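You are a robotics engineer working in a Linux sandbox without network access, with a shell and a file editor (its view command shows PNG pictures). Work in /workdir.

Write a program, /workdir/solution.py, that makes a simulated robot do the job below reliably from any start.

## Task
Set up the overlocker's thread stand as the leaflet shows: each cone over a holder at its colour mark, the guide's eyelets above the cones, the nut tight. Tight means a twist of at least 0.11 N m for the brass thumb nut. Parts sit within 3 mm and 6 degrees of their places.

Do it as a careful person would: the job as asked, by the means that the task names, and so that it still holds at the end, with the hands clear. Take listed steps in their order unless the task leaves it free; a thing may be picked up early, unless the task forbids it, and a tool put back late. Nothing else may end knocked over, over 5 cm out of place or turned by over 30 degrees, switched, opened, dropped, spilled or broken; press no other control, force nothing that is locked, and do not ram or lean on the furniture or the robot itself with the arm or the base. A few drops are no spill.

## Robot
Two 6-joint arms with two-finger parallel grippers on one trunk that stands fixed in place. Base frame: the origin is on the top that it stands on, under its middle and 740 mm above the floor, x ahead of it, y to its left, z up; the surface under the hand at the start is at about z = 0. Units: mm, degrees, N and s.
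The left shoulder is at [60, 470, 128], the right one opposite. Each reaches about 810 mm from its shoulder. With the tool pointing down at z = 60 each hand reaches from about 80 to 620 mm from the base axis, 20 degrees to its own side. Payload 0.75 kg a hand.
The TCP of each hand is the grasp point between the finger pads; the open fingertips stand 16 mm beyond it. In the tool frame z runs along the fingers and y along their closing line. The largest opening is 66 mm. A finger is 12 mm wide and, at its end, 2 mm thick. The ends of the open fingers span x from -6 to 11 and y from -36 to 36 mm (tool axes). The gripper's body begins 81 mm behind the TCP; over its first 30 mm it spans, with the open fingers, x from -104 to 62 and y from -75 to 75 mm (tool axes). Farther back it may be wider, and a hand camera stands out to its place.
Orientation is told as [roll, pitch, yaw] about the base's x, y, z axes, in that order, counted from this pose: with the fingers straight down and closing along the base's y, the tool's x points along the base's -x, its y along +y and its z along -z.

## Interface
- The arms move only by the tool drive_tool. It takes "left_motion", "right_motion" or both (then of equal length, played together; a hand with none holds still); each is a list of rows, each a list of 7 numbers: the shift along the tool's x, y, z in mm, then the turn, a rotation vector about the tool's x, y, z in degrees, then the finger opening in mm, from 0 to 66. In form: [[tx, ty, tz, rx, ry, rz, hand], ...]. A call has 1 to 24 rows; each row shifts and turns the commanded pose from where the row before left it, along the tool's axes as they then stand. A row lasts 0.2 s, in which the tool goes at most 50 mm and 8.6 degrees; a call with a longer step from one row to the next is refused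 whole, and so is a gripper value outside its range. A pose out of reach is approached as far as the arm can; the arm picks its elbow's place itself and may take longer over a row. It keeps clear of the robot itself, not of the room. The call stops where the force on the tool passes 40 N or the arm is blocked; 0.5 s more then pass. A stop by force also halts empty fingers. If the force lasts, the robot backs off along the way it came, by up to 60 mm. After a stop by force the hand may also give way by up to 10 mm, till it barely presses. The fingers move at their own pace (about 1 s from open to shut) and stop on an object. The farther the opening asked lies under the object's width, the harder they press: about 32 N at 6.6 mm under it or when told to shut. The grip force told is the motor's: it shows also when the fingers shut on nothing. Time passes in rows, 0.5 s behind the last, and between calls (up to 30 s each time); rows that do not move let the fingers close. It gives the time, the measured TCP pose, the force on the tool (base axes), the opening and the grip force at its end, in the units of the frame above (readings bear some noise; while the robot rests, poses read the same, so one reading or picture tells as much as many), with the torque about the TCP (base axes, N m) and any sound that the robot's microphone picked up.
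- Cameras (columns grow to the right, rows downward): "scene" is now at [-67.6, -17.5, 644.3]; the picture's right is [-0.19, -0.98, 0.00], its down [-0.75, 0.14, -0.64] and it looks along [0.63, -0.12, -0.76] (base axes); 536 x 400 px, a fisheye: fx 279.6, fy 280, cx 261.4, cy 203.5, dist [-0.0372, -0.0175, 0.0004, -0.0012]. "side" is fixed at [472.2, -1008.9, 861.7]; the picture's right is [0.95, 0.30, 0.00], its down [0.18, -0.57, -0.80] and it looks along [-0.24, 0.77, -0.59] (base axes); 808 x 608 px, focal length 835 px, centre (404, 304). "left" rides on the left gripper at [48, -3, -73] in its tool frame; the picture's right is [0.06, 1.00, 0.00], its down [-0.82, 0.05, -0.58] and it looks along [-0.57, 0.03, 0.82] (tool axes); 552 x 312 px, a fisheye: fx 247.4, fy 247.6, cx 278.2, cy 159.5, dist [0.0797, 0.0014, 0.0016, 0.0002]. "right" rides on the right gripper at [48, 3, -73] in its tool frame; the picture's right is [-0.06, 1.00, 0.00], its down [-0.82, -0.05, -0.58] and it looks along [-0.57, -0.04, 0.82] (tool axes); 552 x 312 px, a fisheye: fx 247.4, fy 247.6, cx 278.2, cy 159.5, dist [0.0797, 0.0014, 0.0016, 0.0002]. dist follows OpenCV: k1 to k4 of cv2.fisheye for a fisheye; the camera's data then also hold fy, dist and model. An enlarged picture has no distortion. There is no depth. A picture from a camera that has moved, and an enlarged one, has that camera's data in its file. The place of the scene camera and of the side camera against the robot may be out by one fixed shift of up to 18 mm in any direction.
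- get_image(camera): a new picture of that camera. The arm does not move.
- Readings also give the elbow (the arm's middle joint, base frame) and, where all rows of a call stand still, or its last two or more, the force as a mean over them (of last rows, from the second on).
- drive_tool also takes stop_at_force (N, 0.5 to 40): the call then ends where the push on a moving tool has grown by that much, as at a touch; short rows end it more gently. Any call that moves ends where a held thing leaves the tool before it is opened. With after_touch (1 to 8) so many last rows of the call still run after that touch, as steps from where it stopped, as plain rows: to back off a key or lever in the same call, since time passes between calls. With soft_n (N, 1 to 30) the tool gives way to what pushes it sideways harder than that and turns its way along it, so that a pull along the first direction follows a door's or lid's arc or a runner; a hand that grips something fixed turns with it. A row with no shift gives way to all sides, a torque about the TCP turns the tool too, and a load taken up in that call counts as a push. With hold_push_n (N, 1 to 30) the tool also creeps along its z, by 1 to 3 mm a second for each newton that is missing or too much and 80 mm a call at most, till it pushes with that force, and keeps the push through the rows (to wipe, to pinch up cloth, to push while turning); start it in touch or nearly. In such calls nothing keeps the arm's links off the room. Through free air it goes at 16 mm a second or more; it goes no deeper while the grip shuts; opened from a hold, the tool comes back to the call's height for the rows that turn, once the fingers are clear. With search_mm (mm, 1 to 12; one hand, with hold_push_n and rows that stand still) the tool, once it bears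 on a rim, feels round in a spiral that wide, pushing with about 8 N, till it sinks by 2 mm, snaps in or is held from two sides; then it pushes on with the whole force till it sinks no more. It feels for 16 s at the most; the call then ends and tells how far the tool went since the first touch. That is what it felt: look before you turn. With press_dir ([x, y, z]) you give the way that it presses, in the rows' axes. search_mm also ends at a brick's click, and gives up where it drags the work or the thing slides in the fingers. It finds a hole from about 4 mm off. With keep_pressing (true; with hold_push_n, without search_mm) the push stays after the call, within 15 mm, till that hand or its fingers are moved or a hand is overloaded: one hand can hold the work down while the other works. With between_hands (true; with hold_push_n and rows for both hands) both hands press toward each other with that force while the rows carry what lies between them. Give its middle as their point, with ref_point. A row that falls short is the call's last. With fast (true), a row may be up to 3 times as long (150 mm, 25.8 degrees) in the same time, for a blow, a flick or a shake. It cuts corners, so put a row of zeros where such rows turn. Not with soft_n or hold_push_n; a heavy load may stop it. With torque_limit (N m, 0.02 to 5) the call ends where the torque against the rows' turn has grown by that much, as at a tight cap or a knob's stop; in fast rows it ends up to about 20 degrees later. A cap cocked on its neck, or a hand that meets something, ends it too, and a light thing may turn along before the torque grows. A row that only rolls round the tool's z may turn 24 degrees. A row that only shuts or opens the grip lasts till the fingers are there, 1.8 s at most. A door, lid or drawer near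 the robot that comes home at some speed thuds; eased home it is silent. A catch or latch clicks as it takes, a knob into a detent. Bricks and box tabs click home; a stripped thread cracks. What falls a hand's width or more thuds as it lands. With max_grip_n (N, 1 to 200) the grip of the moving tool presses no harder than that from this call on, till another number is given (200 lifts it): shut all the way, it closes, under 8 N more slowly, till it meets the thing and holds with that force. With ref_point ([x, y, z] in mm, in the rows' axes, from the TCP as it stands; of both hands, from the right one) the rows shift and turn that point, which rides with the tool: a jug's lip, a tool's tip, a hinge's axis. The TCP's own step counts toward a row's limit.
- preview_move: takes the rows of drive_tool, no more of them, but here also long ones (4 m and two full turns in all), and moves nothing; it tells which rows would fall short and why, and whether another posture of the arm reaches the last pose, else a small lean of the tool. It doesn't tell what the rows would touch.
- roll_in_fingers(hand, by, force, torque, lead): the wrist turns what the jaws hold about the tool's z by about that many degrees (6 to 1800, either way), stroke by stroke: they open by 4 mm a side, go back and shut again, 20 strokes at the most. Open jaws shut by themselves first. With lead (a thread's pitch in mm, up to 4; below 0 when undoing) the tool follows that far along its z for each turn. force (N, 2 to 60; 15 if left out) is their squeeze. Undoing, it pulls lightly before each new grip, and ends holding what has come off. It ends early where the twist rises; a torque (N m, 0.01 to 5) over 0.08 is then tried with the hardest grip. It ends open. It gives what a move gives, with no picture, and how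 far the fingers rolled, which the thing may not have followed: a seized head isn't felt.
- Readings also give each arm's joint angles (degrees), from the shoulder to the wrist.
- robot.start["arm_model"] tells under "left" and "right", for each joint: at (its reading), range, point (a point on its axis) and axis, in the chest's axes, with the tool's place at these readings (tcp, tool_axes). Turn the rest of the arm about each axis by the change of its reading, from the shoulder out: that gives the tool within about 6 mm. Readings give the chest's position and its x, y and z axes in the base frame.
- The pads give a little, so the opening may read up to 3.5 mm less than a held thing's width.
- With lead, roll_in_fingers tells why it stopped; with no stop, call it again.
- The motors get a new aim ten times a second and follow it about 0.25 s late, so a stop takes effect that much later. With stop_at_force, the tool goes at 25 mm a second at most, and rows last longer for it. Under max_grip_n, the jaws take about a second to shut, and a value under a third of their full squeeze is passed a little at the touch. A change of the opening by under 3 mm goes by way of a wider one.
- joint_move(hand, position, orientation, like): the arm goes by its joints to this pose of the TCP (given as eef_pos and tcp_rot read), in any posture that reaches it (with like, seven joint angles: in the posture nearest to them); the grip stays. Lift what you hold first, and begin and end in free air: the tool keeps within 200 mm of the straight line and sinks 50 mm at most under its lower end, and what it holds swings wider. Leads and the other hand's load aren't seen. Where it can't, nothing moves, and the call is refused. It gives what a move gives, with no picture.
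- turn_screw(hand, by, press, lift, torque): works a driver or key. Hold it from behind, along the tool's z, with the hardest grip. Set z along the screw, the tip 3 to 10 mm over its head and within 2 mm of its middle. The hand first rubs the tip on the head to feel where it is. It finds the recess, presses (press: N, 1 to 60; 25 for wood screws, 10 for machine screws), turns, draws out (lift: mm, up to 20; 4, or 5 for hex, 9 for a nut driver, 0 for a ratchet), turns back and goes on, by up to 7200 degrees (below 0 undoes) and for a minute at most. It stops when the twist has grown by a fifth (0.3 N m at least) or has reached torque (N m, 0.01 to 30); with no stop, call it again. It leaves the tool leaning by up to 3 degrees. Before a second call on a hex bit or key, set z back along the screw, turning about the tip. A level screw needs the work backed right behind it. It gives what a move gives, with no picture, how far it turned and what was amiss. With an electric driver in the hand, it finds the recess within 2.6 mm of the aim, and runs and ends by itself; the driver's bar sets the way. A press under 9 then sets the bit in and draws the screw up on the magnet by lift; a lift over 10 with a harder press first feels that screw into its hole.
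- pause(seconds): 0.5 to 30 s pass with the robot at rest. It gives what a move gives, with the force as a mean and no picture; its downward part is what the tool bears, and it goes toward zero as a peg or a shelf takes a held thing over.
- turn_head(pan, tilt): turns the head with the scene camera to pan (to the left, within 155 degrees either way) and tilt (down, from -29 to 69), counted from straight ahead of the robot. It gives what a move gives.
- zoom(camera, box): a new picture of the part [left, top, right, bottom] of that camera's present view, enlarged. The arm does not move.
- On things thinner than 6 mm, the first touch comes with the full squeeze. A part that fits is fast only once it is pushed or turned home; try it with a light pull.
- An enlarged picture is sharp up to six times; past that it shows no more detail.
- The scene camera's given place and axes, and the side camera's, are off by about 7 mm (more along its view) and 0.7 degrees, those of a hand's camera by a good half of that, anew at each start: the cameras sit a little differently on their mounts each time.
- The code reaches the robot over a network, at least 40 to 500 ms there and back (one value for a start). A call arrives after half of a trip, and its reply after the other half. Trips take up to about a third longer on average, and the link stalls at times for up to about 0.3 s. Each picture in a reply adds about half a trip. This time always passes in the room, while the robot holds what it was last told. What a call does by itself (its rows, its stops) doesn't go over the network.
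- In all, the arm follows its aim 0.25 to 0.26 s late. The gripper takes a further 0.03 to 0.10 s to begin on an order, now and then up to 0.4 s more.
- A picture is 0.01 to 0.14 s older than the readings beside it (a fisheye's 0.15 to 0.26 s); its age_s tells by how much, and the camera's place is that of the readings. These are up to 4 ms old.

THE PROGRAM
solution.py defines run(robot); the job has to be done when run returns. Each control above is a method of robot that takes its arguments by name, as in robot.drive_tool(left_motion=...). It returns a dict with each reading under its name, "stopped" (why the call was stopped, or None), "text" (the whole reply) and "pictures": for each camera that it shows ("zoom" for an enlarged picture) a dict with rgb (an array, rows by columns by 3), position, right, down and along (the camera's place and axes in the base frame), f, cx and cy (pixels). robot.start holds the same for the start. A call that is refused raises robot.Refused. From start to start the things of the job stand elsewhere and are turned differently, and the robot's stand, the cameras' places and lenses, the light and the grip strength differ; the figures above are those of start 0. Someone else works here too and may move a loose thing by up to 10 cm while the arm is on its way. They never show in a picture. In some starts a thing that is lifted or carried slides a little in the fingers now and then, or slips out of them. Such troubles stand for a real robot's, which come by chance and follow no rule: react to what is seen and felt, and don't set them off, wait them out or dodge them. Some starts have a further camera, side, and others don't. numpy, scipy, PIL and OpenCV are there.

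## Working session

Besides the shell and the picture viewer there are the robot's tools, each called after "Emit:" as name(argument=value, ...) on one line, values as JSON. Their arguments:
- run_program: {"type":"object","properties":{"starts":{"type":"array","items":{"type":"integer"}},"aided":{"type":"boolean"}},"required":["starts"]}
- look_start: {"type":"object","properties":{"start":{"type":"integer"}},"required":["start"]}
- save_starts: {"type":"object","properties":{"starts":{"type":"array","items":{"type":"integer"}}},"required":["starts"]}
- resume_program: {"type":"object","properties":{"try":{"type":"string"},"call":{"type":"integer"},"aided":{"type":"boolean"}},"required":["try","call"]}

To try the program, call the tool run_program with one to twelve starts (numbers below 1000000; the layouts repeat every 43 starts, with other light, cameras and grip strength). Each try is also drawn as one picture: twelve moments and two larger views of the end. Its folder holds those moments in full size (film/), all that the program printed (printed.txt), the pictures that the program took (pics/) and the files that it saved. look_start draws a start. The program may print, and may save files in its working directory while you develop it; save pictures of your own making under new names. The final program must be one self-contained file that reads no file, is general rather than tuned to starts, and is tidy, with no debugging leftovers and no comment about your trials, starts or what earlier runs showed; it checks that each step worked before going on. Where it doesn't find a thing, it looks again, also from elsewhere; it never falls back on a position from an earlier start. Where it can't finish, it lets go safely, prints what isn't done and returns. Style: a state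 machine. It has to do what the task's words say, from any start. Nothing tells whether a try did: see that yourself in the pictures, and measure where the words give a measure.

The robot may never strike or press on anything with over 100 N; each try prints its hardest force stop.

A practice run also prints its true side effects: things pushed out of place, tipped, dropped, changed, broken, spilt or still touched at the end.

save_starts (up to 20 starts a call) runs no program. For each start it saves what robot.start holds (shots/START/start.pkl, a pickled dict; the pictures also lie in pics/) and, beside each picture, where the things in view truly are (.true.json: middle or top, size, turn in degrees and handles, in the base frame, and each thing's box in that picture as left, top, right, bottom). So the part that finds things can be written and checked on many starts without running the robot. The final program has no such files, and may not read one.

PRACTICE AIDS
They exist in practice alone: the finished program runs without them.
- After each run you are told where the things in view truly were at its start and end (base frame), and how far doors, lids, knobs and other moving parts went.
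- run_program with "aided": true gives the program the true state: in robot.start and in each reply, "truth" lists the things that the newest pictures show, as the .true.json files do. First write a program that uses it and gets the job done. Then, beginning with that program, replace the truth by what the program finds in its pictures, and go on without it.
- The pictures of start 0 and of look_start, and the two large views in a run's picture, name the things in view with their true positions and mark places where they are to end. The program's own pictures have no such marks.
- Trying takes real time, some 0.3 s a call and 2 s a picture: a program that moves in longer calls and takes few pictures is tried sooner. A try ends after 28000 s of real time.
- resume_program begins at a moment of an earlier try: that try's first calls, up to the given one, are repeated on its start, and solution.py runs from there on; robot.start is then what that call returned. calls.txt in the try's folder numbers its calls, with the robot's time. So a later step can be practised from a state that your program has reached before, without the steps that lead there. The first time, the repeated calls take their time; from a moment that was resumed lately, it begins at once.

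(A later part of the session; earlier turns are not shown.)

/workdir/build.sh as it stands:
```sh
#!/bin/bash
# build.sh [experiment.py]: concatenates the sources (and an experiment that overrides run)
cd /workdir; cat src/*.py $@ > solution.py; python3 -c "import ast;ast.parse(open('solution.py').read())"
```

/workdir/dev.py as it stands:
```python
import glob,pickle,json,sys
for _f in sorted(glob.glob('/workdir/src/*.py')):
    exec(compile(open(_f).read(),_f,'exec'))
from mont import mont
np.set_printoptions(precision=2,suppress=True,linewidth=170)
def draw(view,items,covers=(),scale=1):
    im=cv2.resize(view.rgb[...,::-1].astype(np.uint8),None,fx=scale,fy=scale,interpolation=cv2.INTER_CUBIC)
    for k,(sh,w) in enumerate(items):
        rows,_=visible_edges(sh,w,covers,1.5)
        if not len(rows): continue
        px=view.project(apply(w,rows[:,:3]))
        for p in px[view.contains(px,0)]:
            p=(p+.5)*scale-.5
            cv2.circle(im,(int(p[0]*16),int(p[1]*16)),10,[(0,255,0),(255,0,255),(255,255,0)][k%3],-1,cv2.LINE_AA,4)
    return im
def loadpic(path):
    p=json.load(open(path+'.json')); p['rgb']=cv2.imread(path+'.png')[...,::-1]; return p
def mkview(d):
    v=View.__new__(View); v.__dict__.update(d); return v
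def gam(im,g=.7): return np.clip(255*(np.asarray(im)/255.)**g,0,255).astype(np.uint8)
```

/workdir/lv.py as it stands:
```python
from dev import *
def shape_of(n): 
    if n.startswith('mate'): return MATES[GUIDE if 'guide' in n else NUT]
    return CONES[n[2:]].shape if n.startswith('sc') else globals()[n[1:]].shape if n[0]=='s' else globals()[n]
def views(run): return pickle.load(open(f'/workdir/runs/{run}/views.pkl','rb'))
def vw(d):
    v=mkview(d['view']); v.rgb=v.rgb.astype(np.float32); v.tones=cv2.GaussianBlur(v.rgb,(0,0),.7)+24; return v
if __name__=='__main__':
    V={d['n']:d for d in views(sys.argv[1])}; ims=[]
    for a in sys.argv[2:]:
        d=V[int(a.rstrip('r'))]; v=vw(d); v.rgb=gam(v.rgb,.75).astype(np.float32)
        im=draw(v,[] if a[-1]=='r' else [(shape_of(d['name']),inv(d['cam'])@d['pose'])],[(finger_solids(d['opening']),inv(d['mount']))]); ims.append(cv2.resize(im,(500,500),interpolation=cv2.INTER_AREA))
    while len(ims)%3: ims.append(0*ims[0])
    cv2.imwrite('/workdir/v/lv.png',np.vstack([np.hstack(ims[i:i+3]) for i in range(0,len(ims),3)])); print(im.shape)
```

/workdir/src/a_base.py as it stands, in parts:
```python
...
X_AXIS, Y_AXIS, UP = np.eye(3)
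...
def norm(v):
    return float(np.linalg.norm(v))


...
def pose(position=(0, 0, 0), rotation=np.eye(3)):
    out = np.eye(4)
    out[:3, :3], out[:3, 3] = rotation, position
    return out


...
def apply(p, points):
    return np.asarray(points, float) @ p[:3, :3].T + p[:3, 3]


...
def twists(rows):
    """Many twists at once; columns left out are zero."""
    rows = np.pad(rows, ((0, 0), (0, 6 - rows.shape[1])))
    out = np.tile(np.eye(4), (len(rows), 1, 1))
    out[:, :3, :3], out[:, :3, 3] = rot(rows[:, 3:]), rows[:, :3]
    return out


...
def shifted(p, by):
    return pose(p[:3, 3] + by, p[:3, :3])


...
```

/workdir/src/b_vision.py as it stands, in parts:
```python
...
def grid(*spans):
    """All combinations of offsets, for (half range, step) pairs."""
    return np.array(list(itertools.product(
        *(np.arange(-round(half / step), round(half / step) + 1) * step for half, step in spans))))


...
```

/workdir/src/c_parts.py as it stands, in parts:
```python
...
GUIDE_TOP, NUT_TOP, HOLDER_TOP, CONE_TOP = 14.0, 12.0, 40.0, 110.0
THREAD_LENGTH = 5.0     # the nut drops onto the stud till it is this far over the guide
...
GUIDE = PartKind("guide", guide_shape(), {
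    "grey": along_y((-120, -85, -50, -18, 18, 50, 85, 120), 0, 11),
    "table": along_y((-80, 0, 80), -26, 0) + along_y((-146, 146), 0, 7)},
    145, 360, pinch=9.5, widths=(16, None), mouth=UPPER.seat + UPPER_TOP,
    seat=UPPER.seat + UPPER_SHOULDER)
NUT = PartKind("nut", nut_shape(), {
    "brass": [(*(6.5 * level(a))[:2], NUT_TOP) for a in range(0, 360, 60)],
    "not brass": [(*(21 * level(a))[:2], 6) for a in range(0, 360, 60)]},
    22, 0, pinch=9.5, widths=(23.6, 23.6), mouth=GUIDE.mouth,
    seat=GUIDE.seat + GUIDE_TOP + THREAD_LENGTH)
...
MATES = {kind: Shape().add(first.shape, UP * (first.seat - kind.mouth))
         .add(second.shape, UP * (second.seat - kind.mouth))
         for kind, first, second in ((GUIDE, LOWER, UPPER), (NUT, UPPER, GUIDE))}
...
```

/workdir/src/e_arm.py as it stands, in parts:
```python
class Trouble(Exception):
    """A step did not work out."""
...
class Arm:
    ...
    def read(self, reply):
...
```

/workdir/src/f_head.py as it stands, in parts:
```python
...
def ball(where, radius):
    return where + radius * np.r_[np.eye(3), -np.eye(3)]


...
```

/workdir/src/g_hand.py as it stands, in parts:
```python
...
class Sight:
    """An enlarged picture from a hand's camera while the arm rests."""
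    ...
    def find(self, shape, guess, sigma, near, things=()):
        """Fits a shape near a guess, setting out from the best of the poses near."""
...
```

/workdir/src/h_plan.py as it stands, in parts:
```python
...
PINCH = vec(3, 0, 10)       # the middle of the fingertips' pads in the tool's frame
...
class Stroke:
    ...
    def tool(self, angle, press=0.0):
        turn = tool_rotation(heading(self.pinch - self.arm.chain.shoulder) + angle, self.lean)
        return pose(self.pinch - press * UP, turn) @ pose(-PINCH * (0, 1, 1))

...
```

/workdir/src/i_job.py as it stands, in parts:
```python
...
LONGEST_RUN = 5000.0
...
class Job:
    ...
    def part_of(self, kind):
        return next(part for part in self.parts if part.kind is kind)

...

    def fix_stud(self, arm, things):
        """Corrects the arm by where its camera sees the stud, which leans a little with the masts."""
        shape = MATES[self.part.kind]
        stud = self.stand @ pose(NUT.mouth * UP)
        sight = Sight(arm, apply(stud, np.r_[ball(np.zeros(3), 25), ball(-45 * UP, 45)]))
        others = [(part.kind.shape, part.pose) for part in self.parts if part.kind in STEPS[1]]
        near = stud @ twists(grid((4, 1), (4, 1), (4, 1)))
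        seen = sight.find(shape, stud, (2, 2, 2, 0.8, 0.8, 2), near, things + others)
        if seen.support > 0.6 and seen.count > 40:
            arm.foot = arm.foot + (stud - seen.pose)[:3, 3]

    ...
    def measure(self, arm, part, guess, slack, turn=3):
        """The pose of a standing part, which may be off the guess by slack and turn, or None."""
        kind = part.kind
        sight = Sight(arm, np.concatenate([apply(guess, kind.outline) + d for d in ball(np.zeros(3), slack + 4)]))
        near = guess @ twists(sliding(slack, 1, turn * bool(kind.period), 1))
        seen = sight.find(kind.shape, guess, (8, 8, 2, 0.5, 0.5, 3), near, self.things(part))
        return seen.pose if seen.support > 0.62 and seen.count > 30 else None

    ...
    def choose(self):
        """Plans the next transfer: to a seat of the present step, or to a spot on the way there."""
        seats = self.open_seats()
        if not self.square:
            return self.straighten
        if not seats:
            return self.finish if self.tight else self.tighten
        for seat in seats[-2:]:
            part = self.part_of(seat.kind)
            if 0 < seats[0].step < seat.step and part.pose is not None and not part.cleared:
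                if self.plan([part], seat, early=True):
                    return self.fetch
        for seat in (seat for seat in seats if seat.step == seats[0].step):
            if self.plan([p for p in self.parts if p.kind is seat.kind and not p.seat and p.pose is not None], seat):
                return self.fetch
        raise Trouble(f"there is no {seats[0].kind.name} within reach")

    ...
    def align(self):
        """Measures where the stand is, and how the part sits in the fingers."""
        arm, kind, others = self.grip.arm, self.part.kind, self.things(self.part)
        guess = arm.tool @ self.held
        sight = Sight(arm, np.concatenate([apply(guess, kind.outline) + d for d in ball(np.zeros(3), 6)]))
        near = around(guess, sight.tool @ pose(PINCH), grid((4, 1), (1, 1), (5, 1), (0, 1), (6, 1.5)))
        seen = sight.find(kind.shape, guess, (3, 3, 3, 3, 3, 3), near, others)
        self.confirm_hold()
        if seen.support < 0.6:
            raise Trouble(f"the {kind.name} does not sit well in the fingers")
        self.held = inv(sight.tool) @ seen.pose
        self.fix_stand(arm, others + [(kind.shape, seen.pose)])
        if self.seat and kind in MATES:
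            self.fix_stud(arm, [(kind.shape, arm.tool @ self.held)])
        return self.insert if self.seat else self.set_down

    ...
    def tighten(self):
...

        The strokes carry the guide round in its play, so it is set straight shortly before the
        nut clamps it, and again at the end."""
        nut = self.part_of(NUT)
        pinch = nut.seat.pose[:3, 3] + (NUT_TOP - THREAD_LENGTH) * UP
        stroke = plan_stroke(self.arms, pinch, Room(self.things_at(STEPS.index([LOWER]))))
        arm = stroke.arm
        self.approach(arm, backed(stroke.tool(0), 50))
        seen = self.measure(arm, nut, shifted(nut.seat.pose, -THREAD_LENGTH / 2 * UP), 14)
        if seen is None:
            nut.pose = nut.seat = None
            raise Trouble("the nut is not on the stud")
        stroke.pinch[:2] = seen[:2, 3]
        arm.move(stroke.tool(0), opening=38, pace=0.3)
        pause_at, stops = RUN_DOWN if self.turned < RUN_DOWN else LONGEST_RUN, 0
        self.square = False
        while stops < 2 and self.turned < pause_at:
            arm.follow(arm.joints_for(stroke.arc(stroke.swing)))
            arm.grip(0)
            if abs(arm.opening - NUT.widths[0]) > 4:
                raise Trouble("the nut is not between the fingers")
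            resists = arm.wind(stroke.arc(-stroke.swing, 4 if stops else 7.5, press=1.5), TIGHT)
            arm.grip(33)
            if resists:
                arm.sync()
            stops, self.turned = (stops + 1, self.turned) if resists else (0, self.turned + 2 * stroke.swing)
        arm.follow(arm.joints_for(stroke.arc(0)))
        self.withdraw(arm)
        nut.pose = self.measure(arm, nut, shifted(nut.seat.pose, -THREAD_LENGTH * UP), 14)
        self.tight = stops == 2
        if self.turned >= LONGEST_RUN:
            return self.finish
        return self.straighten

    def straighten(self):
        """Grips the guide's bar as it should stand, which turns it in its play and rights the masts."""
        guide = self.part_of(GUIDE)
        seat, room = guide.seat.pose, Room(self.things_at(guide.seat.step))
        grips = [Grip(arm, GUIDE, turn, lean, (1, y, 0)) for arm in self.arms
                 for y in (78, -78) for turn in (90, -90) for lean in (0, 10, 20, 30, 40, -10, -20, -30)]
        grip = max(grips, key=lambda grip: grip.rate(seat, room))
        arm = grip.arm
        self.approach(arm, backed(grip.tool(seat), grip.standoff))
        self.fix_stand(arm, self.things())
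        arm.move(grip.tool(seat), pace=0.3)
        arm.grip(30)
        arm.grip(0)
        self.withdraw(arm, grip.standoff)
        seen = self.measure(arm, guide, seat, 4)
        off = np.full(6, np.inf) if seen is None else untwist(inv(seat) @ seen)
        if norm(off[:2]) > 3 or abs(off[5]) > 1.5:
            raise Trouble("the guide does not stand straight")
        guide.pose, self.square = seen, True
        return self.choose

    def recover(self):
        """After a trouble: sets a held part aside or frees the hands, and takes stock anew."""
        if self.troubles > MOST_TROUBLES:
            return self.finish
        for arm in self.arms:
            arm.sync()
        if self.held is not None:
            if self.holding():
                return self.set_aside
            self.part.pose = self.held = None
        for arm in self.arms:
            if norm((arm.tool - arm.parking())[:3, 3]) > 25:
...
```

```bash
cd /workdir; cut -c1-160 $(ls -d runs/*/ | tail -1)log.txt
```

```text
#500 t0 r0 carry
   move#501 l 3 [351.   1. 238.] err [-0.1 -3.2 -1. ] slack 26 g 21.9
#501 t913 r4 align
   find#503 sNUT 0.94 n97 [-0.42 -0.47  0.12 -0.44  0.62 -0.  ]
   stand False [0. 0. 0. 0. 0. 0.]
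   find#507 matenut 0.85 n264 [ 0.49  0.64 -0.63  0.36  0.36 -0.11]
#507 t920 r16 insert
   move#508 l 1 [351.   1. 238.] err [-2.3  0.4  1.8] slack 26 g 21.9
   move#509 l 1 [350.   2. 231.] err [-0.  -1.9 -1. ] slack 32 g 21.9
   creep True calls 5 [-0.63 -0.99  6.19] -> [-0.01 -0.    3.29]
   lower 11.3 [  0.96  -1.95 194.25   1.36  -0.36   0.07] F [-13.5  20.2  -8.5] g 21.9
   lower 1.3 [  0.8   -2.22 194.15   1.36  -0.36   0.07] F [-7.9 10.6  0.3] g 21.9
#516 t934 r33 release
   move#519 l 1 [352.   5. 236.] err [ 1.2 -1.9  4.5] slack 24 g 37.8
   move#520 l 1 [348.  12. 273.] err [ 0.6 -2.6  1.5] slack 13 g 66.0
#520 t942 r41 check
   find#522 sNUT 0.88 n159 [-0.56 -0.56 -0.29  0.06 -0.02  0.01]
#522 t944 r44 survey
   move#523 l 3 [295. 520. 250.] err [-5.1 -2.4  1. ] slack 198 g 66.0
#525 t950 r50 choose
#525 t950 r50 tighten
   move#526 l 3 [335.  28. 251.] err [ 0.4 -3.   0.5] slack 108 g 66.0
   find#528 sNUT 0.84 n136 [ 0.   -0.95  2.28 -0.03 -0.05  0.  ]
   move#529 l 1 [350.   2. 210.] err [ 2.7 -0.2  2.3] slack 103 g 37.8
   wind#532 False [-1.  -0.8  2.5] 22.8
   wind#536 False [-0.4 -0.7  2.4] 22.8
   wind#540 False [-0.4 -0.7  1.7] 22.5
   wind#544 False [-0.4 -1.3  1.6] 22.2
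   wind#548 False [-0.5 -1.3  1.2] 21.9
   wind#552 False [-1.3 -0.9  1.4] 21.9
   wind#556 False [-0.9 -0.8  1.7] 21.9
   wind#560 False [-1.5 -0.7  0.7] 22.2
   wind#564 False [-0.8 -0.9  0.5] 22.2
   wind#568 False [-0.6 -1.1  2.4] 22.2
   wind#572 False [-1.4 -1.5  2.1] 22.2
   wind#576 False [-1.7 -0.8  1.8] 22.2
   wind#580 False [-1.  -1.1  1.9] 22.2
   wind#584 False [-1.7 -1.9  3.2] 22.2
   wind#588 False [-1.5 -1.9  2.5] 22.2
   wind#592 False [-1.2 -0.9  3.1] 22.2
   move#595 l 1 [344.  12. 229.] err [ 1.2 -0.1  1.5] slack 107 g 33.0
   move#596 l 1 [335.  27. 254.] err [ 1.5 -0.2  1.7] slack 109 g 66.0
   find#598 sNUT 0.84 n104 [-0.44  0.1   0.65  0.02 -0.09  0.  ]
#598 t1185 r299 straighten
   move#599 l 3 [354.  85. 250.] err [-2.  -1.2  1.6] slack 44 g 66.0
   stand False [0. 0. 0. 0. 0. 0.]
   move#602 l 1 [354.  75. 196.] err [ 0.1 -0.1  1.9] slack 65 g 66.0
   move#607 l 1 [354.  78. 216.] err [-1.1  0.1  0.3] slack 58 g 31.2
   move#608 l 1 [353.  84. 251.] err [-1.2 -0.5  0.4] slack 44 g 66.0
   find#610 sGUIDE 0.77 n437 [-0.48 -1.31  0.28 -0.13 -0.12 -0.53]
#610 t1206 r317 choose
#610 t1206 r317 tighten
   move#611 l 3 [335.  28. 251.] err [-0.2 -0.7  1. ] slack 108 g 66.0
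   find#613 sNUT 0.67 n108 [-2.87  3.17  0.89 -0.14 -0.01 -0.  ]
   move#614 l 1 [347.   6. 210.] err [ 0.9 -0.5  0.8] slack 107 g 38.1
   wind#617 False [ 2.3  1.2 -0.3] 21.9
   wind#621 False [1.6 0.7 0.1] 21.9
   wind#625 False [1.9 0.2 0.6] 21.9
   wind#629 False [2.  0.9 1. ] 21.9
   !! 633 drive_tool stopped in row 9 (left hand): the held thing left the tool; the commanded pose is now the measured one []
TROUBLE stopped in row 9 (left hand): the held thing left the tool; the commanded pose is now the measured one
#633 t1275 r386 recover
   move#638 l 1 [341.  16. 221.] err [-0.2  1.   1.9] slack 115 g 15.9
   move#639 l 1 [330.  32. 247.] err [1.7 1.2 1.5] slack 117 g 66.0
#639 t1284 r395 survey
   move#640 l 3 [295. 520. 250.] err [-0.   0.9  1. ] slack 194 g 66.0
#642 t1291 r400 choose
#642 t1291 r400 straighten
   move#643 l 3 [354.  85. 250.] err [-0.9  3.9 -0. ] slack 46 g 66.0
   stand False [0. 0. 0. 0. 0. 0.]
   move#646 l 1 [354.  75. 196.] err [0.2 1.2 1.5] slack 66 g 66.0
   move#651 l 1 [354.  80. 213.] err [-0.7  2.1 -1.6] slack 62 g 31.2
   move#652 l 1 [354.  89. 246.] err [-0.8  2.2 -2.8] slack 49 g 66.0
   find#654 sGUIDE 0.79 n445 [-1.85 -1.33  0.38 -0.15 -0.14 -0.88]
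#654 t1314 r419 choose
#654 t1314 r419 tighten
   move#655 l 3 [335.  28. 251.] err [-0.4  1.4  1.1] slack 110 g 66.0
   find#657 sNUT 0.64 n106 [-4.46  4.45  0.56 -0.82 -0.5  -0.03]
   move#658 l 1 [346.   7. 210.] err [-0.6  1.6 -1.5] slack 111 g 38.1
   !! 661 drive_tool stopped in row 6 (left hand): the torque grew by the amount asked; the commanded pose is now the measured one []
   wind#661 True [-8.5  0.8 -0. ] 21.6
   !! 666 drive_tool stopped in row 7 (left hand): the torque grew by the amount asked; the commanded pose is now the measured one []
   wind#666 True [-9.7 -1.3  0.4] 21.3
   move#670 l 1 [341.  17. 227.] err [0.7 1.8 1. ] slack 114 g 33.3
   move#671 l 1 [332.  34. 252.] err [1.6 1.8 0.5] slack 116 g 66.0
   find#673 sNUT 0.90 n103 [-0.57 -0.02 -0.28  0.   -0.1   0.  ]
#673 t1350 r456 straighten
   move#674 l 3 [354.  85. 250.] err [-0.4 -0.  -0. ] slack 43 g 66.0
   stand False [0. 0. 0. 0. 0. 0.]
   move#677 l 1 [354.  75. 196.] err [ 0.1  0.2 -0.4] slack 65 g 66.0
   move#682 l 1 [353.  78. 213.] err [0.  0.6 0.3] slack 58 g 31.2
   move#683 l 1 [353.  85. 248.] err [-0.8  0.9  1. ] slack 42 g 66.0
   find#685 sGUIDE 0.77 n437 [-1.25 -0.88  0.37 -0.14 -0.11 -0.38]
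#685 t1369 r478 choose
#685 t1369 r478 finish
   move#686 l 3 [295. 520. 250.] err [0.2 1.2 0.5] slack 193 g 66.0
```

```bash
cd /workdir && sed -n 529,541p runs/024_start1/calls.txt; python3 lv.py 024_start1 528 613 657 673 610 685
```

```text
529 960.7 s drive_tool
530 963.4 s drive_tool
531 964.9 s drive_tool
532 971.5 s drive_tool
533 973.2 s drive_tool
534 977.3 s drive_tool
535 978.6 s drive_tool
536 984.3 s drive_tool
537 986.4 s drive_tool
538 990.5 s drive_tool
539 991.8 s drive_tool
540 998.0 s drive_tool
541 999.7 s drive_tool
(552, 552, 3)
```

View /workdir/v/lv.png

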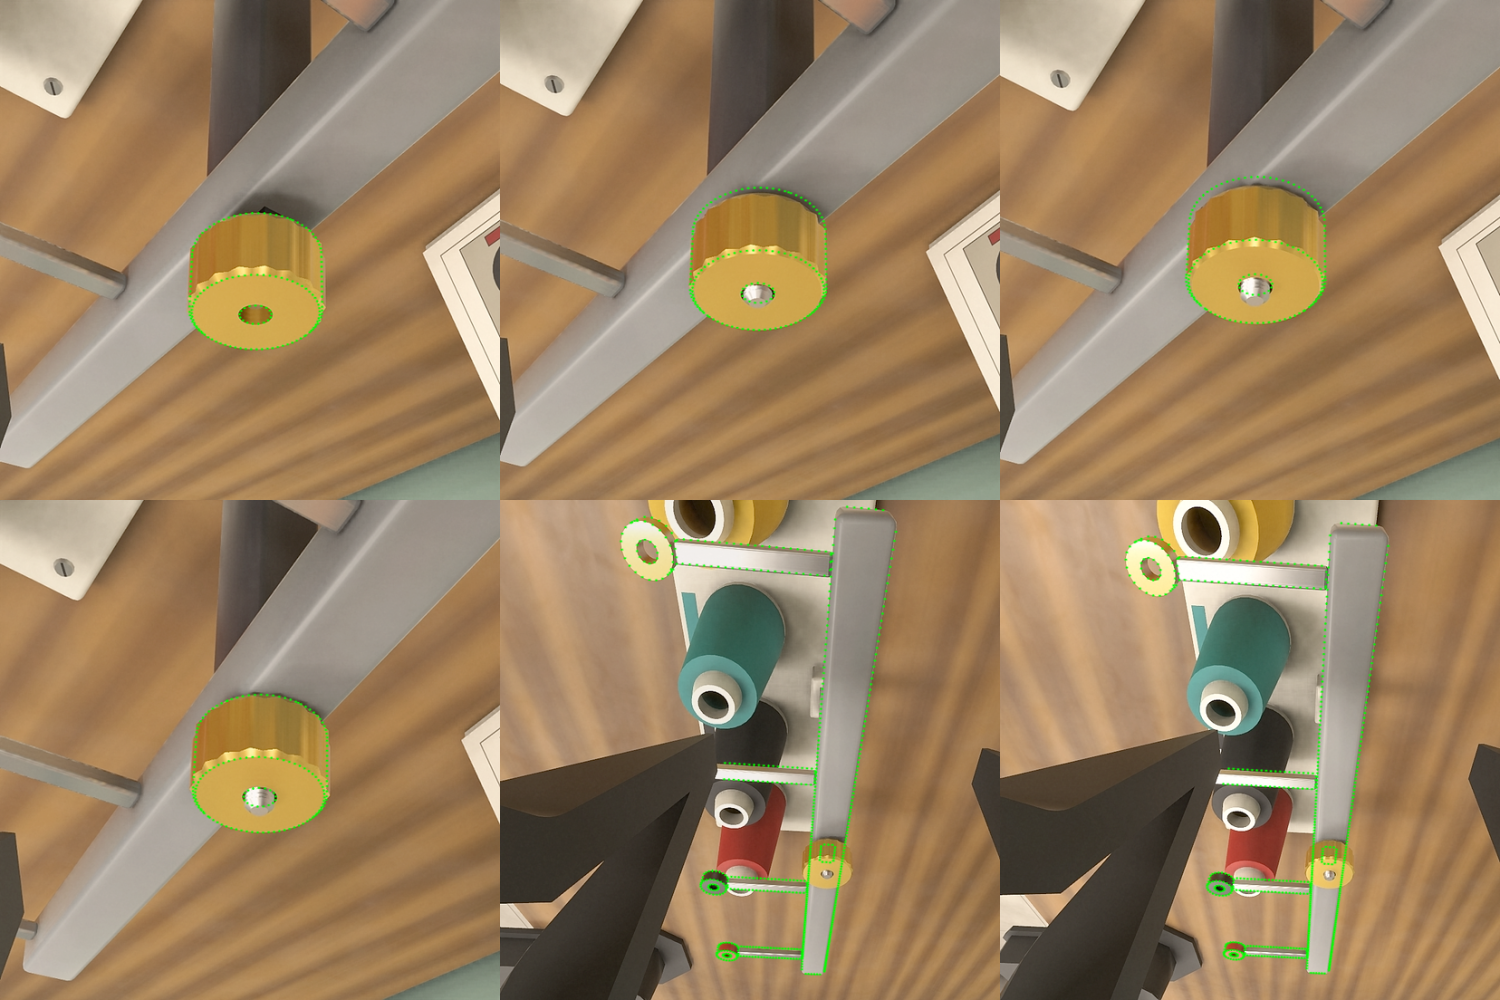

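```bash
cd /workdir && python3 - <<'E'
def sub(p,a,b):
    s=open(p).read(); assert s.count(a)>=1,(p,a); open(p,'w').write(s.replace(a,b,1))
j='src/i_job.py'
sub(j,'''    def fix_stud(self, arm, things):
        """Corrects the arm by where its camera sees the stud, which leans a little with the masts."""
        shape = MATES[self.part.kind]
''','''    def fix_stud(self, arm, kind, where):
        """Corrects the arm by where its camera sees the stud, past the guide or the nut at a pose."""
''')
sub(j,'''        near = stud @ twists(grid((4, 1), (4, 1), (4, 1)))
        seen = sight.find(shape, stud, (2, 2, 2, 0.8, 0.8, 2), near, things + others)
''','''        near = stud @ twists(grid((4, 1), (4, 1), (3, 1.5), (0, 1), (0, 1), (4.5, 1.5)))
        seen = sight.find(MATES[kind], stud, (2, 2, 2, 0.8, 0.8, 3), near, others + [(kind.shape, where)])
''')
sub(j,"self.fix_stud(arm, [(kind.shape, arm.tool @ self.held)])","self.fix_stud(arm, kind, arm.tool @ self.held)")
sub(j,'''        seen = self.measure(arm, nut, shifted(nut.seat.pose, -THREAD_LENGTH / 2 * UP), 14)
        if seen is None:
            nut.pose = nut.seat = None
            raise Trouble("the nut is not on the stud")
        stroke.pinch[:2] = seen[:2, 3]
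''','''        self.fix_stud(arm, NUT, nut.pose)
''')
sub(j,'''                raise Trouble("the nut is not between the fingers")
''','''                nut.pose = nut.seat = None
                raise Trouble("the nut is not on the stud")
''')
sub(j,'''        nut.pose = self.measure(arm, nut, shifted(nut.seat.pose, -THREAD_LENGTH * UP), 14)
        self.tight = stops == 2
        if self.turned >= LONGEST_RUN:
            return self.finish
        return self.straighten
''','''        nut.pose, self.tight = shifted(nut.seat.pose, -THREAD_LENGTH * UP), stops == 2
        return self.straighten
''')
sub(j,"return self.finish if self.tight else self.tighten","return self.finish if self.tight or self.turned >= LONGEST_RUN else self.tighten")
sub(j,'''        guide.pose, self.square = seen, True
        return self.choose
''','''        guide.pose, self.square = seen, True
        return self.check_nut if self.tight else self.choose

    def check_nut(self):
        """Looks whether the tight nut bears on the guide."""
        arm = min(self.arms, key=lambda arm: norm((arm.tool - self.stand)[:2, 3]))
        down = self.part_of(GUIDE).pose @ pose(GUIDE_TOP * UP)
        near = down @ twists(grid((1, 1), (1, 1), (6, 0.5)))
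        seen = Sight(arm, apply(down, ball(8 * UP, 22))).find(NUT.shape, down, (0.3, 0.3, 4, 0.3, 0.3, 1), near)
        if seen.support > 0.6 and (seen.pose - down)[2, 3] > 2:
            self.tight = False
            raise Trouble("the nut sticks above the guide")
        return self.choose
''')
sub('src/h_plan.py',"pose(-PINCH * (0, 1, 1))","pose(-PINCH * (0.5, 1, 1))")
E
./build.sh x/harness.py
```

```text
(no output)
```

Emit:
run_program(starts=[2,3,0,13])

```text
start 2: the program ran to its end; ended at 1159 s after 689 calls; force stops 0; side effects: none; picture: runs/025_start2/film.png
truly, at the start (base frame, mm): white cone holder middle [308.0, 127.0, 20.0], turned 177.0 degrees; white cone holder middle [311.0, 236.0, 20.0], turned -169.0 degrees; white cone holder middle [385.0, 115.0, 20.0], turned -101.0 degrees; white cone holder middle [402.0, 332.0, 20.0], turned 72.0 degrees; yellow thread cone middle [466.0, -409.0, 55.0], turned 97.0 degrees; teal thread cone middle [147.0, -311.0, 55.0], turned -99.0 degrees; black thread cone middle [357.0, -503.0, 55.0], turned -59.0 degrees; red thread cone middle [293.0, -350.0, 55.0], turned 40.0 degrees; silver lower mast middle [440.0, 235.0, 59.0], turned -90.0 degrees; black upper mast middle [440.0, 165.0, 53.0], turned -90.0 degrees; grey thread guide middle [473.0, -158.0, 7.0], turned -91.0 degrees; brass thumb nut middle [457.0, 63.0, 6.0], turned 88.0 degrees; leaflet middle [640.0, -15.0, 133.0], turned -93.0 degrees
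truly, at the end (base frame, mm): white cone holder middle [294.0, -217.0, 36.0], turned 150.0 degrees; white cone holder middle [295.0, 17.0, 36.0], turned 173.0 degrees; white cone holder middle [294.0, -139.0, 36.0], turned -90.0 degrees; white cone holder middle [295.0, -62.0, 36.0], turned 29.0 degrees; yellow thread cone middle [295.0, 19.0, 71.0], turned 156.0 degrees; teal thread cone middle [294.0, -60.0, 71.0], turned -97.0 degrees; black thread cone middle [294.0, -139.0, 71.0], turned 9.0 degrees; red thread cone middle [294.0, -217.0, 71.0], turned 62.0 degrees; silver lower mast middle [355.0, -100.0, 71.0], turned -91.0 degrees; black upper mast middle [355.0, -100.0, 155.0], turned -93.0 degrees; grey thread guide middle [325.0, -100.0, 183.0], turned -90.0 degrees; brass thumb nut middle [355.0, -100.0, 196.0], turned 16.0 degrees
#60 fetch: the holder is not where it was
The thread stand is set up.
end t1159 calls 689 seated 12 troubles 1

start 3: the program ran to its end; ended at 1262 s after 727 calls; force stops 0; side effects: none; picture: runs/025_start3/film.png
truly, at the start (base frame, mm): white cone holder middle [121.0, 232.0, 20.0], turned -30.0 degrees; white cone holder middle [157.0, 352.0, 20.0], turned 176.0 degrees; white cone holder middle [201.0, 169.0, 20.0], turned -170.0 degrees; white cone holder middle [206.0, 281.0, 20.0], turned -157.0 degrees; yellow thread cone middle [259.0, -465.0, 55.0], turned 140.0 degrees; teal thread cone middle [12.0, -240.0, 55.0], turned 50.0 degrees; black thread cone middle [100.0, -329.0, 55.0], turned -101.0 degrees; red thread cone middle [230.0, -327.0, 55.0], turned -64.0 degrees; silver lower mast middle [290.0, 285.0, 59.0], turned -90.0 degrees; black upper mast middle [290.0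, 215.0, 53.0], turned -90.0 degrees; grey thread guide middle [285.0, -96.0, 7.0], turned -87.0 degrees; brass thumb nut middle [264.0, 118.0, 6.0], turned 81.0 degrees; leaflet middle [486.0, -110.0, 133.0], turned -93.0 degrees
truly, at the end (base frame, mm): white cone holder middle [144.0, -167.0, 36.0], turned -19.0 degrees; white cone holder middle [145.0, -11.0, 36.0], turned 145.0 degrees; white cone holder middle [145.0, -89.0, 36.0], turned 156.0 degrees; white cone holder middle [146.0, 67.0, 36.0], turned 175.0 degrees; yellow thread cone middle [147.0, 68.0, 71.0], turned -138.0 degrees; teal thread cone middle [145.0, -10.0, 71.0], turned 26.0 degrees; black thread cone middle [145.0, -89.0, 71.0], turned -94.0 degrees; red thread cone middle [143.0, -167.0, 71.0], turned -29.0 degrees; silver lower mast middle [205.0, -50.0, 71.0], turned -90.0 degrees; black upper mast middle [205.0, -50.0, 155.0], turned -86.0 degrees; grey thread guide middle [176.0, -49.0, 183.0], turned -91.0 degrees; brass thumb nut middle [205.0, -50.0, 196.0], turned -9.0 degrees
#308 check: the teal cone is 3 mm off its seat
The thread stand is set up.
end t1262 calls 727 seated 12 troubles 1

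start 0: the program ran to its end; ended at 1204 s after 678 calls; force stops 0; side effects: none; picture: runs/025_start0/film.png
truly, at the start (base frame, mm): white cone holder middle [166.0, 143.0, 20.0], turned 92.0 degrees; white cone holder middle [210.0, 284.0, 20.0], turned -92.0 degrees; white cone holder middle [354.0, 215.0, 20.0], turned -85.0 degrees; white cone holder middle [317.0, 311.0, 20.0], turned 98.0 degrees; yellow thread cone middle [282.0, -354.0, 55.0], turned 110.0 degrees; teal thread cone middle [144.0, -153.0, 55.0], turned 39.0 degrees; black thread cone middle [141.0, -313.0, 55.0], turned -139.0 degrees; red thread cone middle [386.0, -236.0, 55.0], turned -101.0 degrees; silver lower mast middle [440.0, 335.0, 59.0], turned -90.0 degrees; black upper mast middle [440.0, 265.0, 53.0], turned -90.0 degrees; grey thread guide middle [468.0, -51.0, 7.0], turned -95.0 degrees; brass thumb nut middle [391.0, 53.0, 6.0], turned -176.0 degrees; leaflet middle [640.0, -93.0, 133.0], turned -91.0 degrees
truly, at the end (base frame, mm): white cone holder middle [294.0, -117.0, 36.0], turned 67.0 degrees; white cone holder middle [295.0, 116.0, 36.0], turned -98.0 degrees; white cone holder middle [295.0, -40.0, 36.0], turned -81.0 degrees; white cone holder middle [295.0, 39.0, 36.0], turned 68.0 degrees; yellow thread cone middle [295.0, 115.0, 71.0], turned 148.0 degrees; teal thread cone middle [294.0, 37.0, 71.0], turned 28.0 degrees; black thread cone middle [295.0, -39.0, 71.0], turned -138.0 degrees; red thread cone middle [293.0, -118.0, 71.0], turned -83.0 degrees; silver lower mast middle [355.0, 0.0, 71.0], turned -92.0 degrees; black upper mast middle [355.0, 0.0, 155.0], turned -94.0 degrees; grey thread guide middle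 [326.0, 0.0, 183.0], turned -90.0 degrees; brass thumb nut middle [355.0, 0.0, 196.0], turned 89.0 degrees
The thread stand is set up.
end t1204 calls 678 seated 12 troubles 0

start 13: the program ran to its end; ended at 1117 s after 733 calls; force stops 0; side effects: none; picture: runs/025_start13/film.png
truly, at the start (base frame, mm): white cone holder middle [120.0, 9.0, 20.0], turned 93.0 degrees; white cone holder middle [190.0, 108.0, 20.0], turned -2.0 degrees; white cone holder middle [355.0, 37.0, 20.0], turned -22.0 degrees; white cone holder middle [269.0, 202.0, 20.0], turned -115.0 degrees; yellow thread cone middle [434.0, -452.0, 55.0], turned -49.0 degrees; teal thread cone middle [167.0, -271.0, 55.0], turned 170.0 degrees; black thread cone middle [215.0, -308.0, 55.0], turned -48.0 degrees; red thread cone middle [343.0, -368.0, 55.0], turned 96.0 degrees; silver lower mast middle [440.0, 185.0, 59.0], turned -90.0 degrees; black upper mast middle [440.0, 115.0, 53.0], turned -90.0 degrees; grey thread guide middle [460.0, -180.0, 7.0], turned -86.0 degrees; brass thumb nut middle [474.0, -5.0, 6.0], turned -127.0 degrees; leaflet middle [634.0, -160.0, 133.0], turned -86.0 degrees
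truly, at the end (base frame, mm): white cone holder middle [295.0, -267.0, 36.0], turned 78.0 degrees; white cone holder middle [295.0, -189.0, 36.0], turned -31.0 degrees; white cone holder middle [295.0, -111.0, 36.0], turned -70.0 degrees; white cone holder middle [295.0, -32.0, 36.0], turned -129.0 degrees; yellow thread cone middle [295.0, -33.0, 71.0], turned 11.0 degrees; teal thread cone middle [295.0, -111.0, 71.0], turned 115.0 degrees; black thread cone middle [294.0, -189.0, 71.0], turned -44.0 degrees; red thread cone middle [294.0, -267.0, 71.0], turned 129.0 degrees; silver lower mast middle [355.0, -150.0, 71.0], turned -89.0 degrees; black upper mast middle [355.0, -149.0, 155.0], turned -90.0 degrees; grey thread guide middle [325.0, -150.0, 183.0], turned -90.0 degrees; brass thumb nut middle [355.0, -149.0, 201.0], turned -132.0 degrees
#514 check: the upper mast is 3 mm off its seat
#634 tighten: the left arm has no free way to [ 358. -157.  262.]
#638 tighten: the left arm has no free way to [ 358. -157.  262.]
#642 tighten: the left arm has no free way to [ 358. -157.  262.]
#646 tighten: the left arm has no free way to [ 358. -157.  262.]
#650 tighten: the left arm has no free way to [ 358. -157.  262.]
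#654 tighten: the left arm has no free way to [ 358. -157.  262.]
#658 tighten: the left arm has no free way to [ 358. -157.  262.]
#662 tighten: the left arm has no free way to [ 358. -157.  262.]
#666 tighten: the left arm has no free way to [ 358. -157.  262.]
#670 tighten: the left arm has no free way to [ 358. -157.  262.]
#674 tighten: the left arm has no free way to [ 358. -157.  262.]
#678 tighten: the left arm has no free way to [ 358. -157.  262.]
#682 tighten: the left arm has no free way to [ 358. -157.  262.]
#686 tighten: the left arm has no free way to [ 358. -157.  262.]
#690 tighten: the left arm has no free way to [ 358. -157.  262.]
#694 tighten: the left arm has no free way to [ 358. -157.  262.]
#698 tighten: the left arm has no free way to [ 358. -157.  262.]
#702 tighten: the left arm has no free way to [ 358. -157.  262.]
#706 tighten: the left arm has no free way to [ 358. -157.  262.]
#710 tighten: the left arm has no free way to [ 358. -157.  262.]
#714 tighten: the left arm has no free way to [ 358. -157.  262.]
#718 tighten: the left arm has no free way to [ 358. -157.  262.]
#722 tighten: the left arm has no free way to [ 358. -157.  262.]
#729 tighten: the left arm has no free way to [ 358. -157.  262.]
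#733 tighten: the left arm has no free way to [ 358. -157.  262.]
Not done: the nut is not tight
end t1117 calls 733 seated 12 troubles 26
```

```bash
cd /workdir; for s in 0 2 3 13; do echo == $s; grep 'HEAD' runs/025_start$s/log.txt | cut -c1-140; done; grep -c . runs/025_start13/log.txt; grep -n 'fetch' runs/025_start13/log.txt | cut -c1-140
```

```text
== 0
   HEAD holder 0.98 n128 [ 0.61  0.62 -0.01 -0.01  0.03 -0.  ] hand [ 0.37  1.03  0.16 -0.15  0.02  4.41]
   HEAD holder 0.98 n129 [-0.2  -0.39  0.01 -0.02  0.02  0.01] hand [-0.49 -0.66  0.34  0.07 -0.04 31.97]
   HEAD holder 0.98 n129 [ 0.59  0.56  0.    0.    0.02 -0.  ] hand [ 1.63 -0.11  0.12 -0.02  0.02  7.34]
   HEAD holder 0.93 n127 [ 0.01  0.06 -0.03 -0.01  0.05 -0.  ] hand [ 1.17 -0.57 -0.75 -0.05 -0.09 38.01]
   HEAD yellow cone 0.99 n297 [ 0.78 -1.79 -0.    0.05 -0.05  0.66] hand [ 0.91 -1.31 -0.17  0.15 -0.17 -4.94]
   HEAD teal cone 0.99 n295 [-0.53 -1.63 -0.01  0.   -0.06 -0.58] hand [ -0.92  -0.91   0.11   0.19  -0.17 -45.65]
   HEAD black cone 0.98 n293 [ 0.9   0.1  -0.02 -0.02 -0.05 -0.85] hand [  0.71   0.78   0.09   0.21  -0.06 -54.88]
   HEAD red cone 0.99 n296 [-1.45 -0.99 -0.2  -0.06 -0.11  0.68] hand [-0.51 -0.34 -0.09  0.21 -0.3  -4.53]
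   HEAD lower mast 0.98 n249 [ 0.17  0.08  0.01  0.04 -0.03  1.01] hand [ 0.22 -0.32  1.13  0.   -0.31  0.08]
   HEAD upper mast 0.94 n238 [ 1.43  0.11  0.02 -0.04  0.   -1.96] hand [-0.41  0.27 -1.61 -0.52 -0.05 -0.09]
   HEAD guide 0.97 n634 [ 0.07 -0.23  0.1  -0.   -0.08  0.05] hand [-0.12  0.99  0.82  0.09 -0.09  0.04]
== 2
   HEAD holder 0.96 n125 [-0.   -0.64  0.    0.01  0.   -0.  ] hand [ 1.43  0.22 -1.12 -0.08 -0.06 -0.53]
   HEAD holder 0.98 n131 [ 0.82  0.38 -0.01 -0.04  0.04 -0.05] hand [ 0.58  0.59  0.24 -0.01  0.02 20.84]
   HEAD holder 0.97 n133 [ 0.26 -0.75  0.01 -0.02 -0.01 -0.02] hand [ -0.16  -0.75  -0.01  -0.08   0.12 -10.61]
   HEAD holder 0.95 n130 [ 0.13  0.51 -0.02 -0.01  0.03  0.  ] hand [ 1.15  0.16 -0.97  0.    0.21 11.8 ]
   HEAD yellow cone 1.00 n296 [ 0.6   1.86 -0.03 -0.   -0.1  -1.45] hand [ 0.06  2.42  0.23  0.12 -0.23 18.7 ]
   HEAD teal cone 0.99 n295 [ 0.07  1.1  -0.13 -0.06 -0.19 -0.01] hand [ -0.45   1.9    0.38   0.29  -0.13 -59.62]
   HEAD black cone 1.00 n297 [-0.53 -0.32 -0.02 -0.02 -0.09 -0.67] hand [-0.27  0.88  0.95  0.2  -0.24 16.44]
   HEAD red cone 1.00 n296 [-0.99 -0.64 -0.03 -0.07 -0.07  0.  ] hand [  0.43   0.51  -0.35   0.25  -0.25 -21.15]
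   HEAD lower mast 0.83 n216 [ 0.86 -0.07  0.01 -0.02  0.01  0.2 ] hand [ 0.4   0.44  0.51  0.14 -0.06  0.1 ]
   HEAD upper mast 0.86 n300 [ 1.92 -1.4   0.03  0.02  0.02  0.1 ] hand [ 1.39 -0.49 -1.29  0.06  0.29  0.22]
   HEAD guide 0.98 n642 [ 1.49 -0.29 -0.03 -0.03 -0.02  0.04] hand [ 0.38  0.68  0.24 -0.02 -0.1   0.03]
== 3
   HEAD holder 0.98 n132 [-0.22 -0.16 -0.04 -0.03  0.11 -0.01] hand [-0.58 -0.1   0.62  0.19  0.02 60.56]
   HEAD holder 1.00 n138 [ 0.78  0.25 -0.06 -0.05  0.1  -0.17] hand [0.26 0.29 0.69 0.23 0.03 2.79]
   HEAD holder 0.99 n136 [ 0.82  0.14 -0.06  0.01  0.12  0.08] hand [ 0.5  -0.24  0.72  0.06 -0.05 30.08]
   HEAD holder 0.99 n136 [ 0.83  0.49 -0.04  0.05  0.07  0.02] hand [ 0.41  0.05  0.54  0.11  0.1  20.19]
   HEAD yellow cone 1.00 n299 [ 2.23  1.14 -0.05  0.08  0.12 -0.55] hand [ 0.6   0.24 -1.08  0.22  0.1  25.57]
   HEAD teal cone 0.99 n297 [ 0.94  0.89 -0.05  0.03  0.08  0.35] hand [  0.5   -0.24   0.43  -0.07  -0.23 -97.54]
   HEAD black cone 0.99 n299 [ 0.08 -0.64 -0.01 -0.04  0.15  0.96] hand [  0.43   0.66  -1.58   0.2    0.29 -61.49]
   HEAD red cone 0.99 n296 [-1.07 -0.7  -0.11 -0.06  0.14  1.  ] hand [ -0.02   0.83  -0.39   0.28  -0.03 -13.07]
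   HEAD lower mast 0.85 n220 [ 0.26  0.3   0.02 -0.02 -0.01  0.39] hand [-0.21  0.04  0.79 -0.   -0.15 -0.34]
   HEAD upper mast 0.90 n230 [ 1.03  0.62  0.03 -0.01  0.07  0.14] hand [ 0.14  0.55  0.75 -0.4  -0.08  0.39]
   HEAD guide 0.98 n623 [ 0.51 -0.78 -0.02  0.12  0.23  0.08] hand [-0.11 -0.94 -0.18  0.05 -0.17  0.17]
== 13
   HEAD holder 0.89 n120 [-0.35 -0.49  0.03  0.03 -0.05  0.  ] hand [ -0.09   0.22   0.02   0.02   0.09 -13.58]
   HEAD holder 0.99 n129 [ 0.89 -0.02  0.01 -0.02  0.01  0.  ] hand [ 0.8   0.22  0.45  0.01  0.06 -1.82]
   HEAD holder 0.99 n132 [ 0.46  0.21  0.03 -0.01 -0.03 -0.02] hand [  0.76   0.56   0.72  -0.06  -0.01 -43.17]
   HEAD holder 0.98 n131 [-0.4   0.17  0.06 -0.02 -0.05 -0.02] hand [ 0.88  0.22 -0.87  0.    0.04 18.23]
   HEAD yellow cone 1.00 n300 [-0.06 -0.74 -0.05 -0.03 -0.15  1.45] hand [ 0.5   0.09  1.18  0.3  -0.03 16.17]
   HEAD teal cone 0.99 n296 [ 0.86 -0.07 -0.07 -0.02 -0.18  0.92] hand [   1.14    0.38    0.53    0.26    0.25 -105.65]
   HEAD black cone 1.00 n298 [-1.06 -0.61 -0.   -0.06 -0.12  0.3 ] hand [ -0.8   -0.22   0.21   0.25   0.05 -42.47]
   HEAD red cone 1.00 n293 [-0.5  -0.44 -0.12 -0.05 -0.18  0.  ] hand [ 0.37  0.32 -0.22  0.17 -0.16 -3.39]
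   HEAD lower mast 0.95 n299 [ 0.18  0.38  0.05 -0.02 -0.01 -0.07] hand [ 0.84  0.85  0.52 -0.08 -0.01 -0.03]
   HEAD upper mast 0.89 n310 [ 0.46 -1.04  0.07  0.05  0.01 -1.58] hand [-0.54 -1.54  1.29 -0.05  0.15  0.57]
   HEAD guide 0.97 n614 [-0.62 -0.84  0.02 -0.09 -0.08 -0.32] hand [-0.44 -0.35  0.5   0.18 -0.04 -0.33]
606
39:#62 t81 r100 fetch holder right lean 0 turn 69 from [123.   5.   0.] to [ 296. -272.   16.] 
67:#98 t136 r159 fetch holder right lean 10 turn 52 from [194. 103.   0.] to [ 297. -194.   16.] 
95:#133 t191 r210 fetch holder right lean 10 turn 84 from [359.  31.   0.] to [ 297. -116.   16.] 
123:#174 t250 r273 fetch holder left lean 0 turn -83 from [274. 197.   0.] to [298. -38.  16.] 
151:#204 t299 r333 fetch nut right lean 16 turn 48 from [477. -12.   0.] to [ 170. -125.    0.] RELAY
174:#232 t352 r383 fetch yellow cone right lean 0 turn 44 from [ 434. -460.    0.] to [298. -38.  16.] 
203:#279 t415 r453 fetch teal cone right lean 0 turn 161 from [ 168. -276.    0.] to [ 297. -116.   16.] 
232:#314 t466 r512 fetch black cone right lean 0 turn 91 from [ 216. -314.    0.] to [ 297. -194.   16.] 
261:#347 t513 r562 fetch red cone right lean 0 turn 60 from [ 344. -375.    0.] to [ 296. -272.   16.] 
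290:#379 t559 r613 fetch lower mast left lean 0 turn -90 from [444. 178.   4.] to [170. -25.   0.] RELAY
313:#406 t601 r656 fetch lower mast right lean 0 turn 0 from [170. -26.   1.] to [ 357. -156.   16.] 
341:#438 t652 r712 fetch upper mast left lean 50 turn -90 from [443. 108.   4.] to [ 357. -156.  106.] 
393:#521 t775 r844 fetch upper mast right lean 0 turn 90 from [ 357. -159.  106.] to [ 356. -156.  106.] 
421:#562 t828 r895 fetch guide right lean 0 turn 90 from [ 491. -186.    0.] to [ 357. -156.  176.] 
453:#603 t890 r977 fetch nut right lean 0 turn 48 from [ 173. -123.    2.] to [ 357. -156.  195.] 
```

```bash
cd /workdir && awk '/^#4[6-9][0-9].*fetch upper/,/^#642/' runs/025_start13/log.txt | cut -c1-150 | head -130
```

```text
(no output)
```

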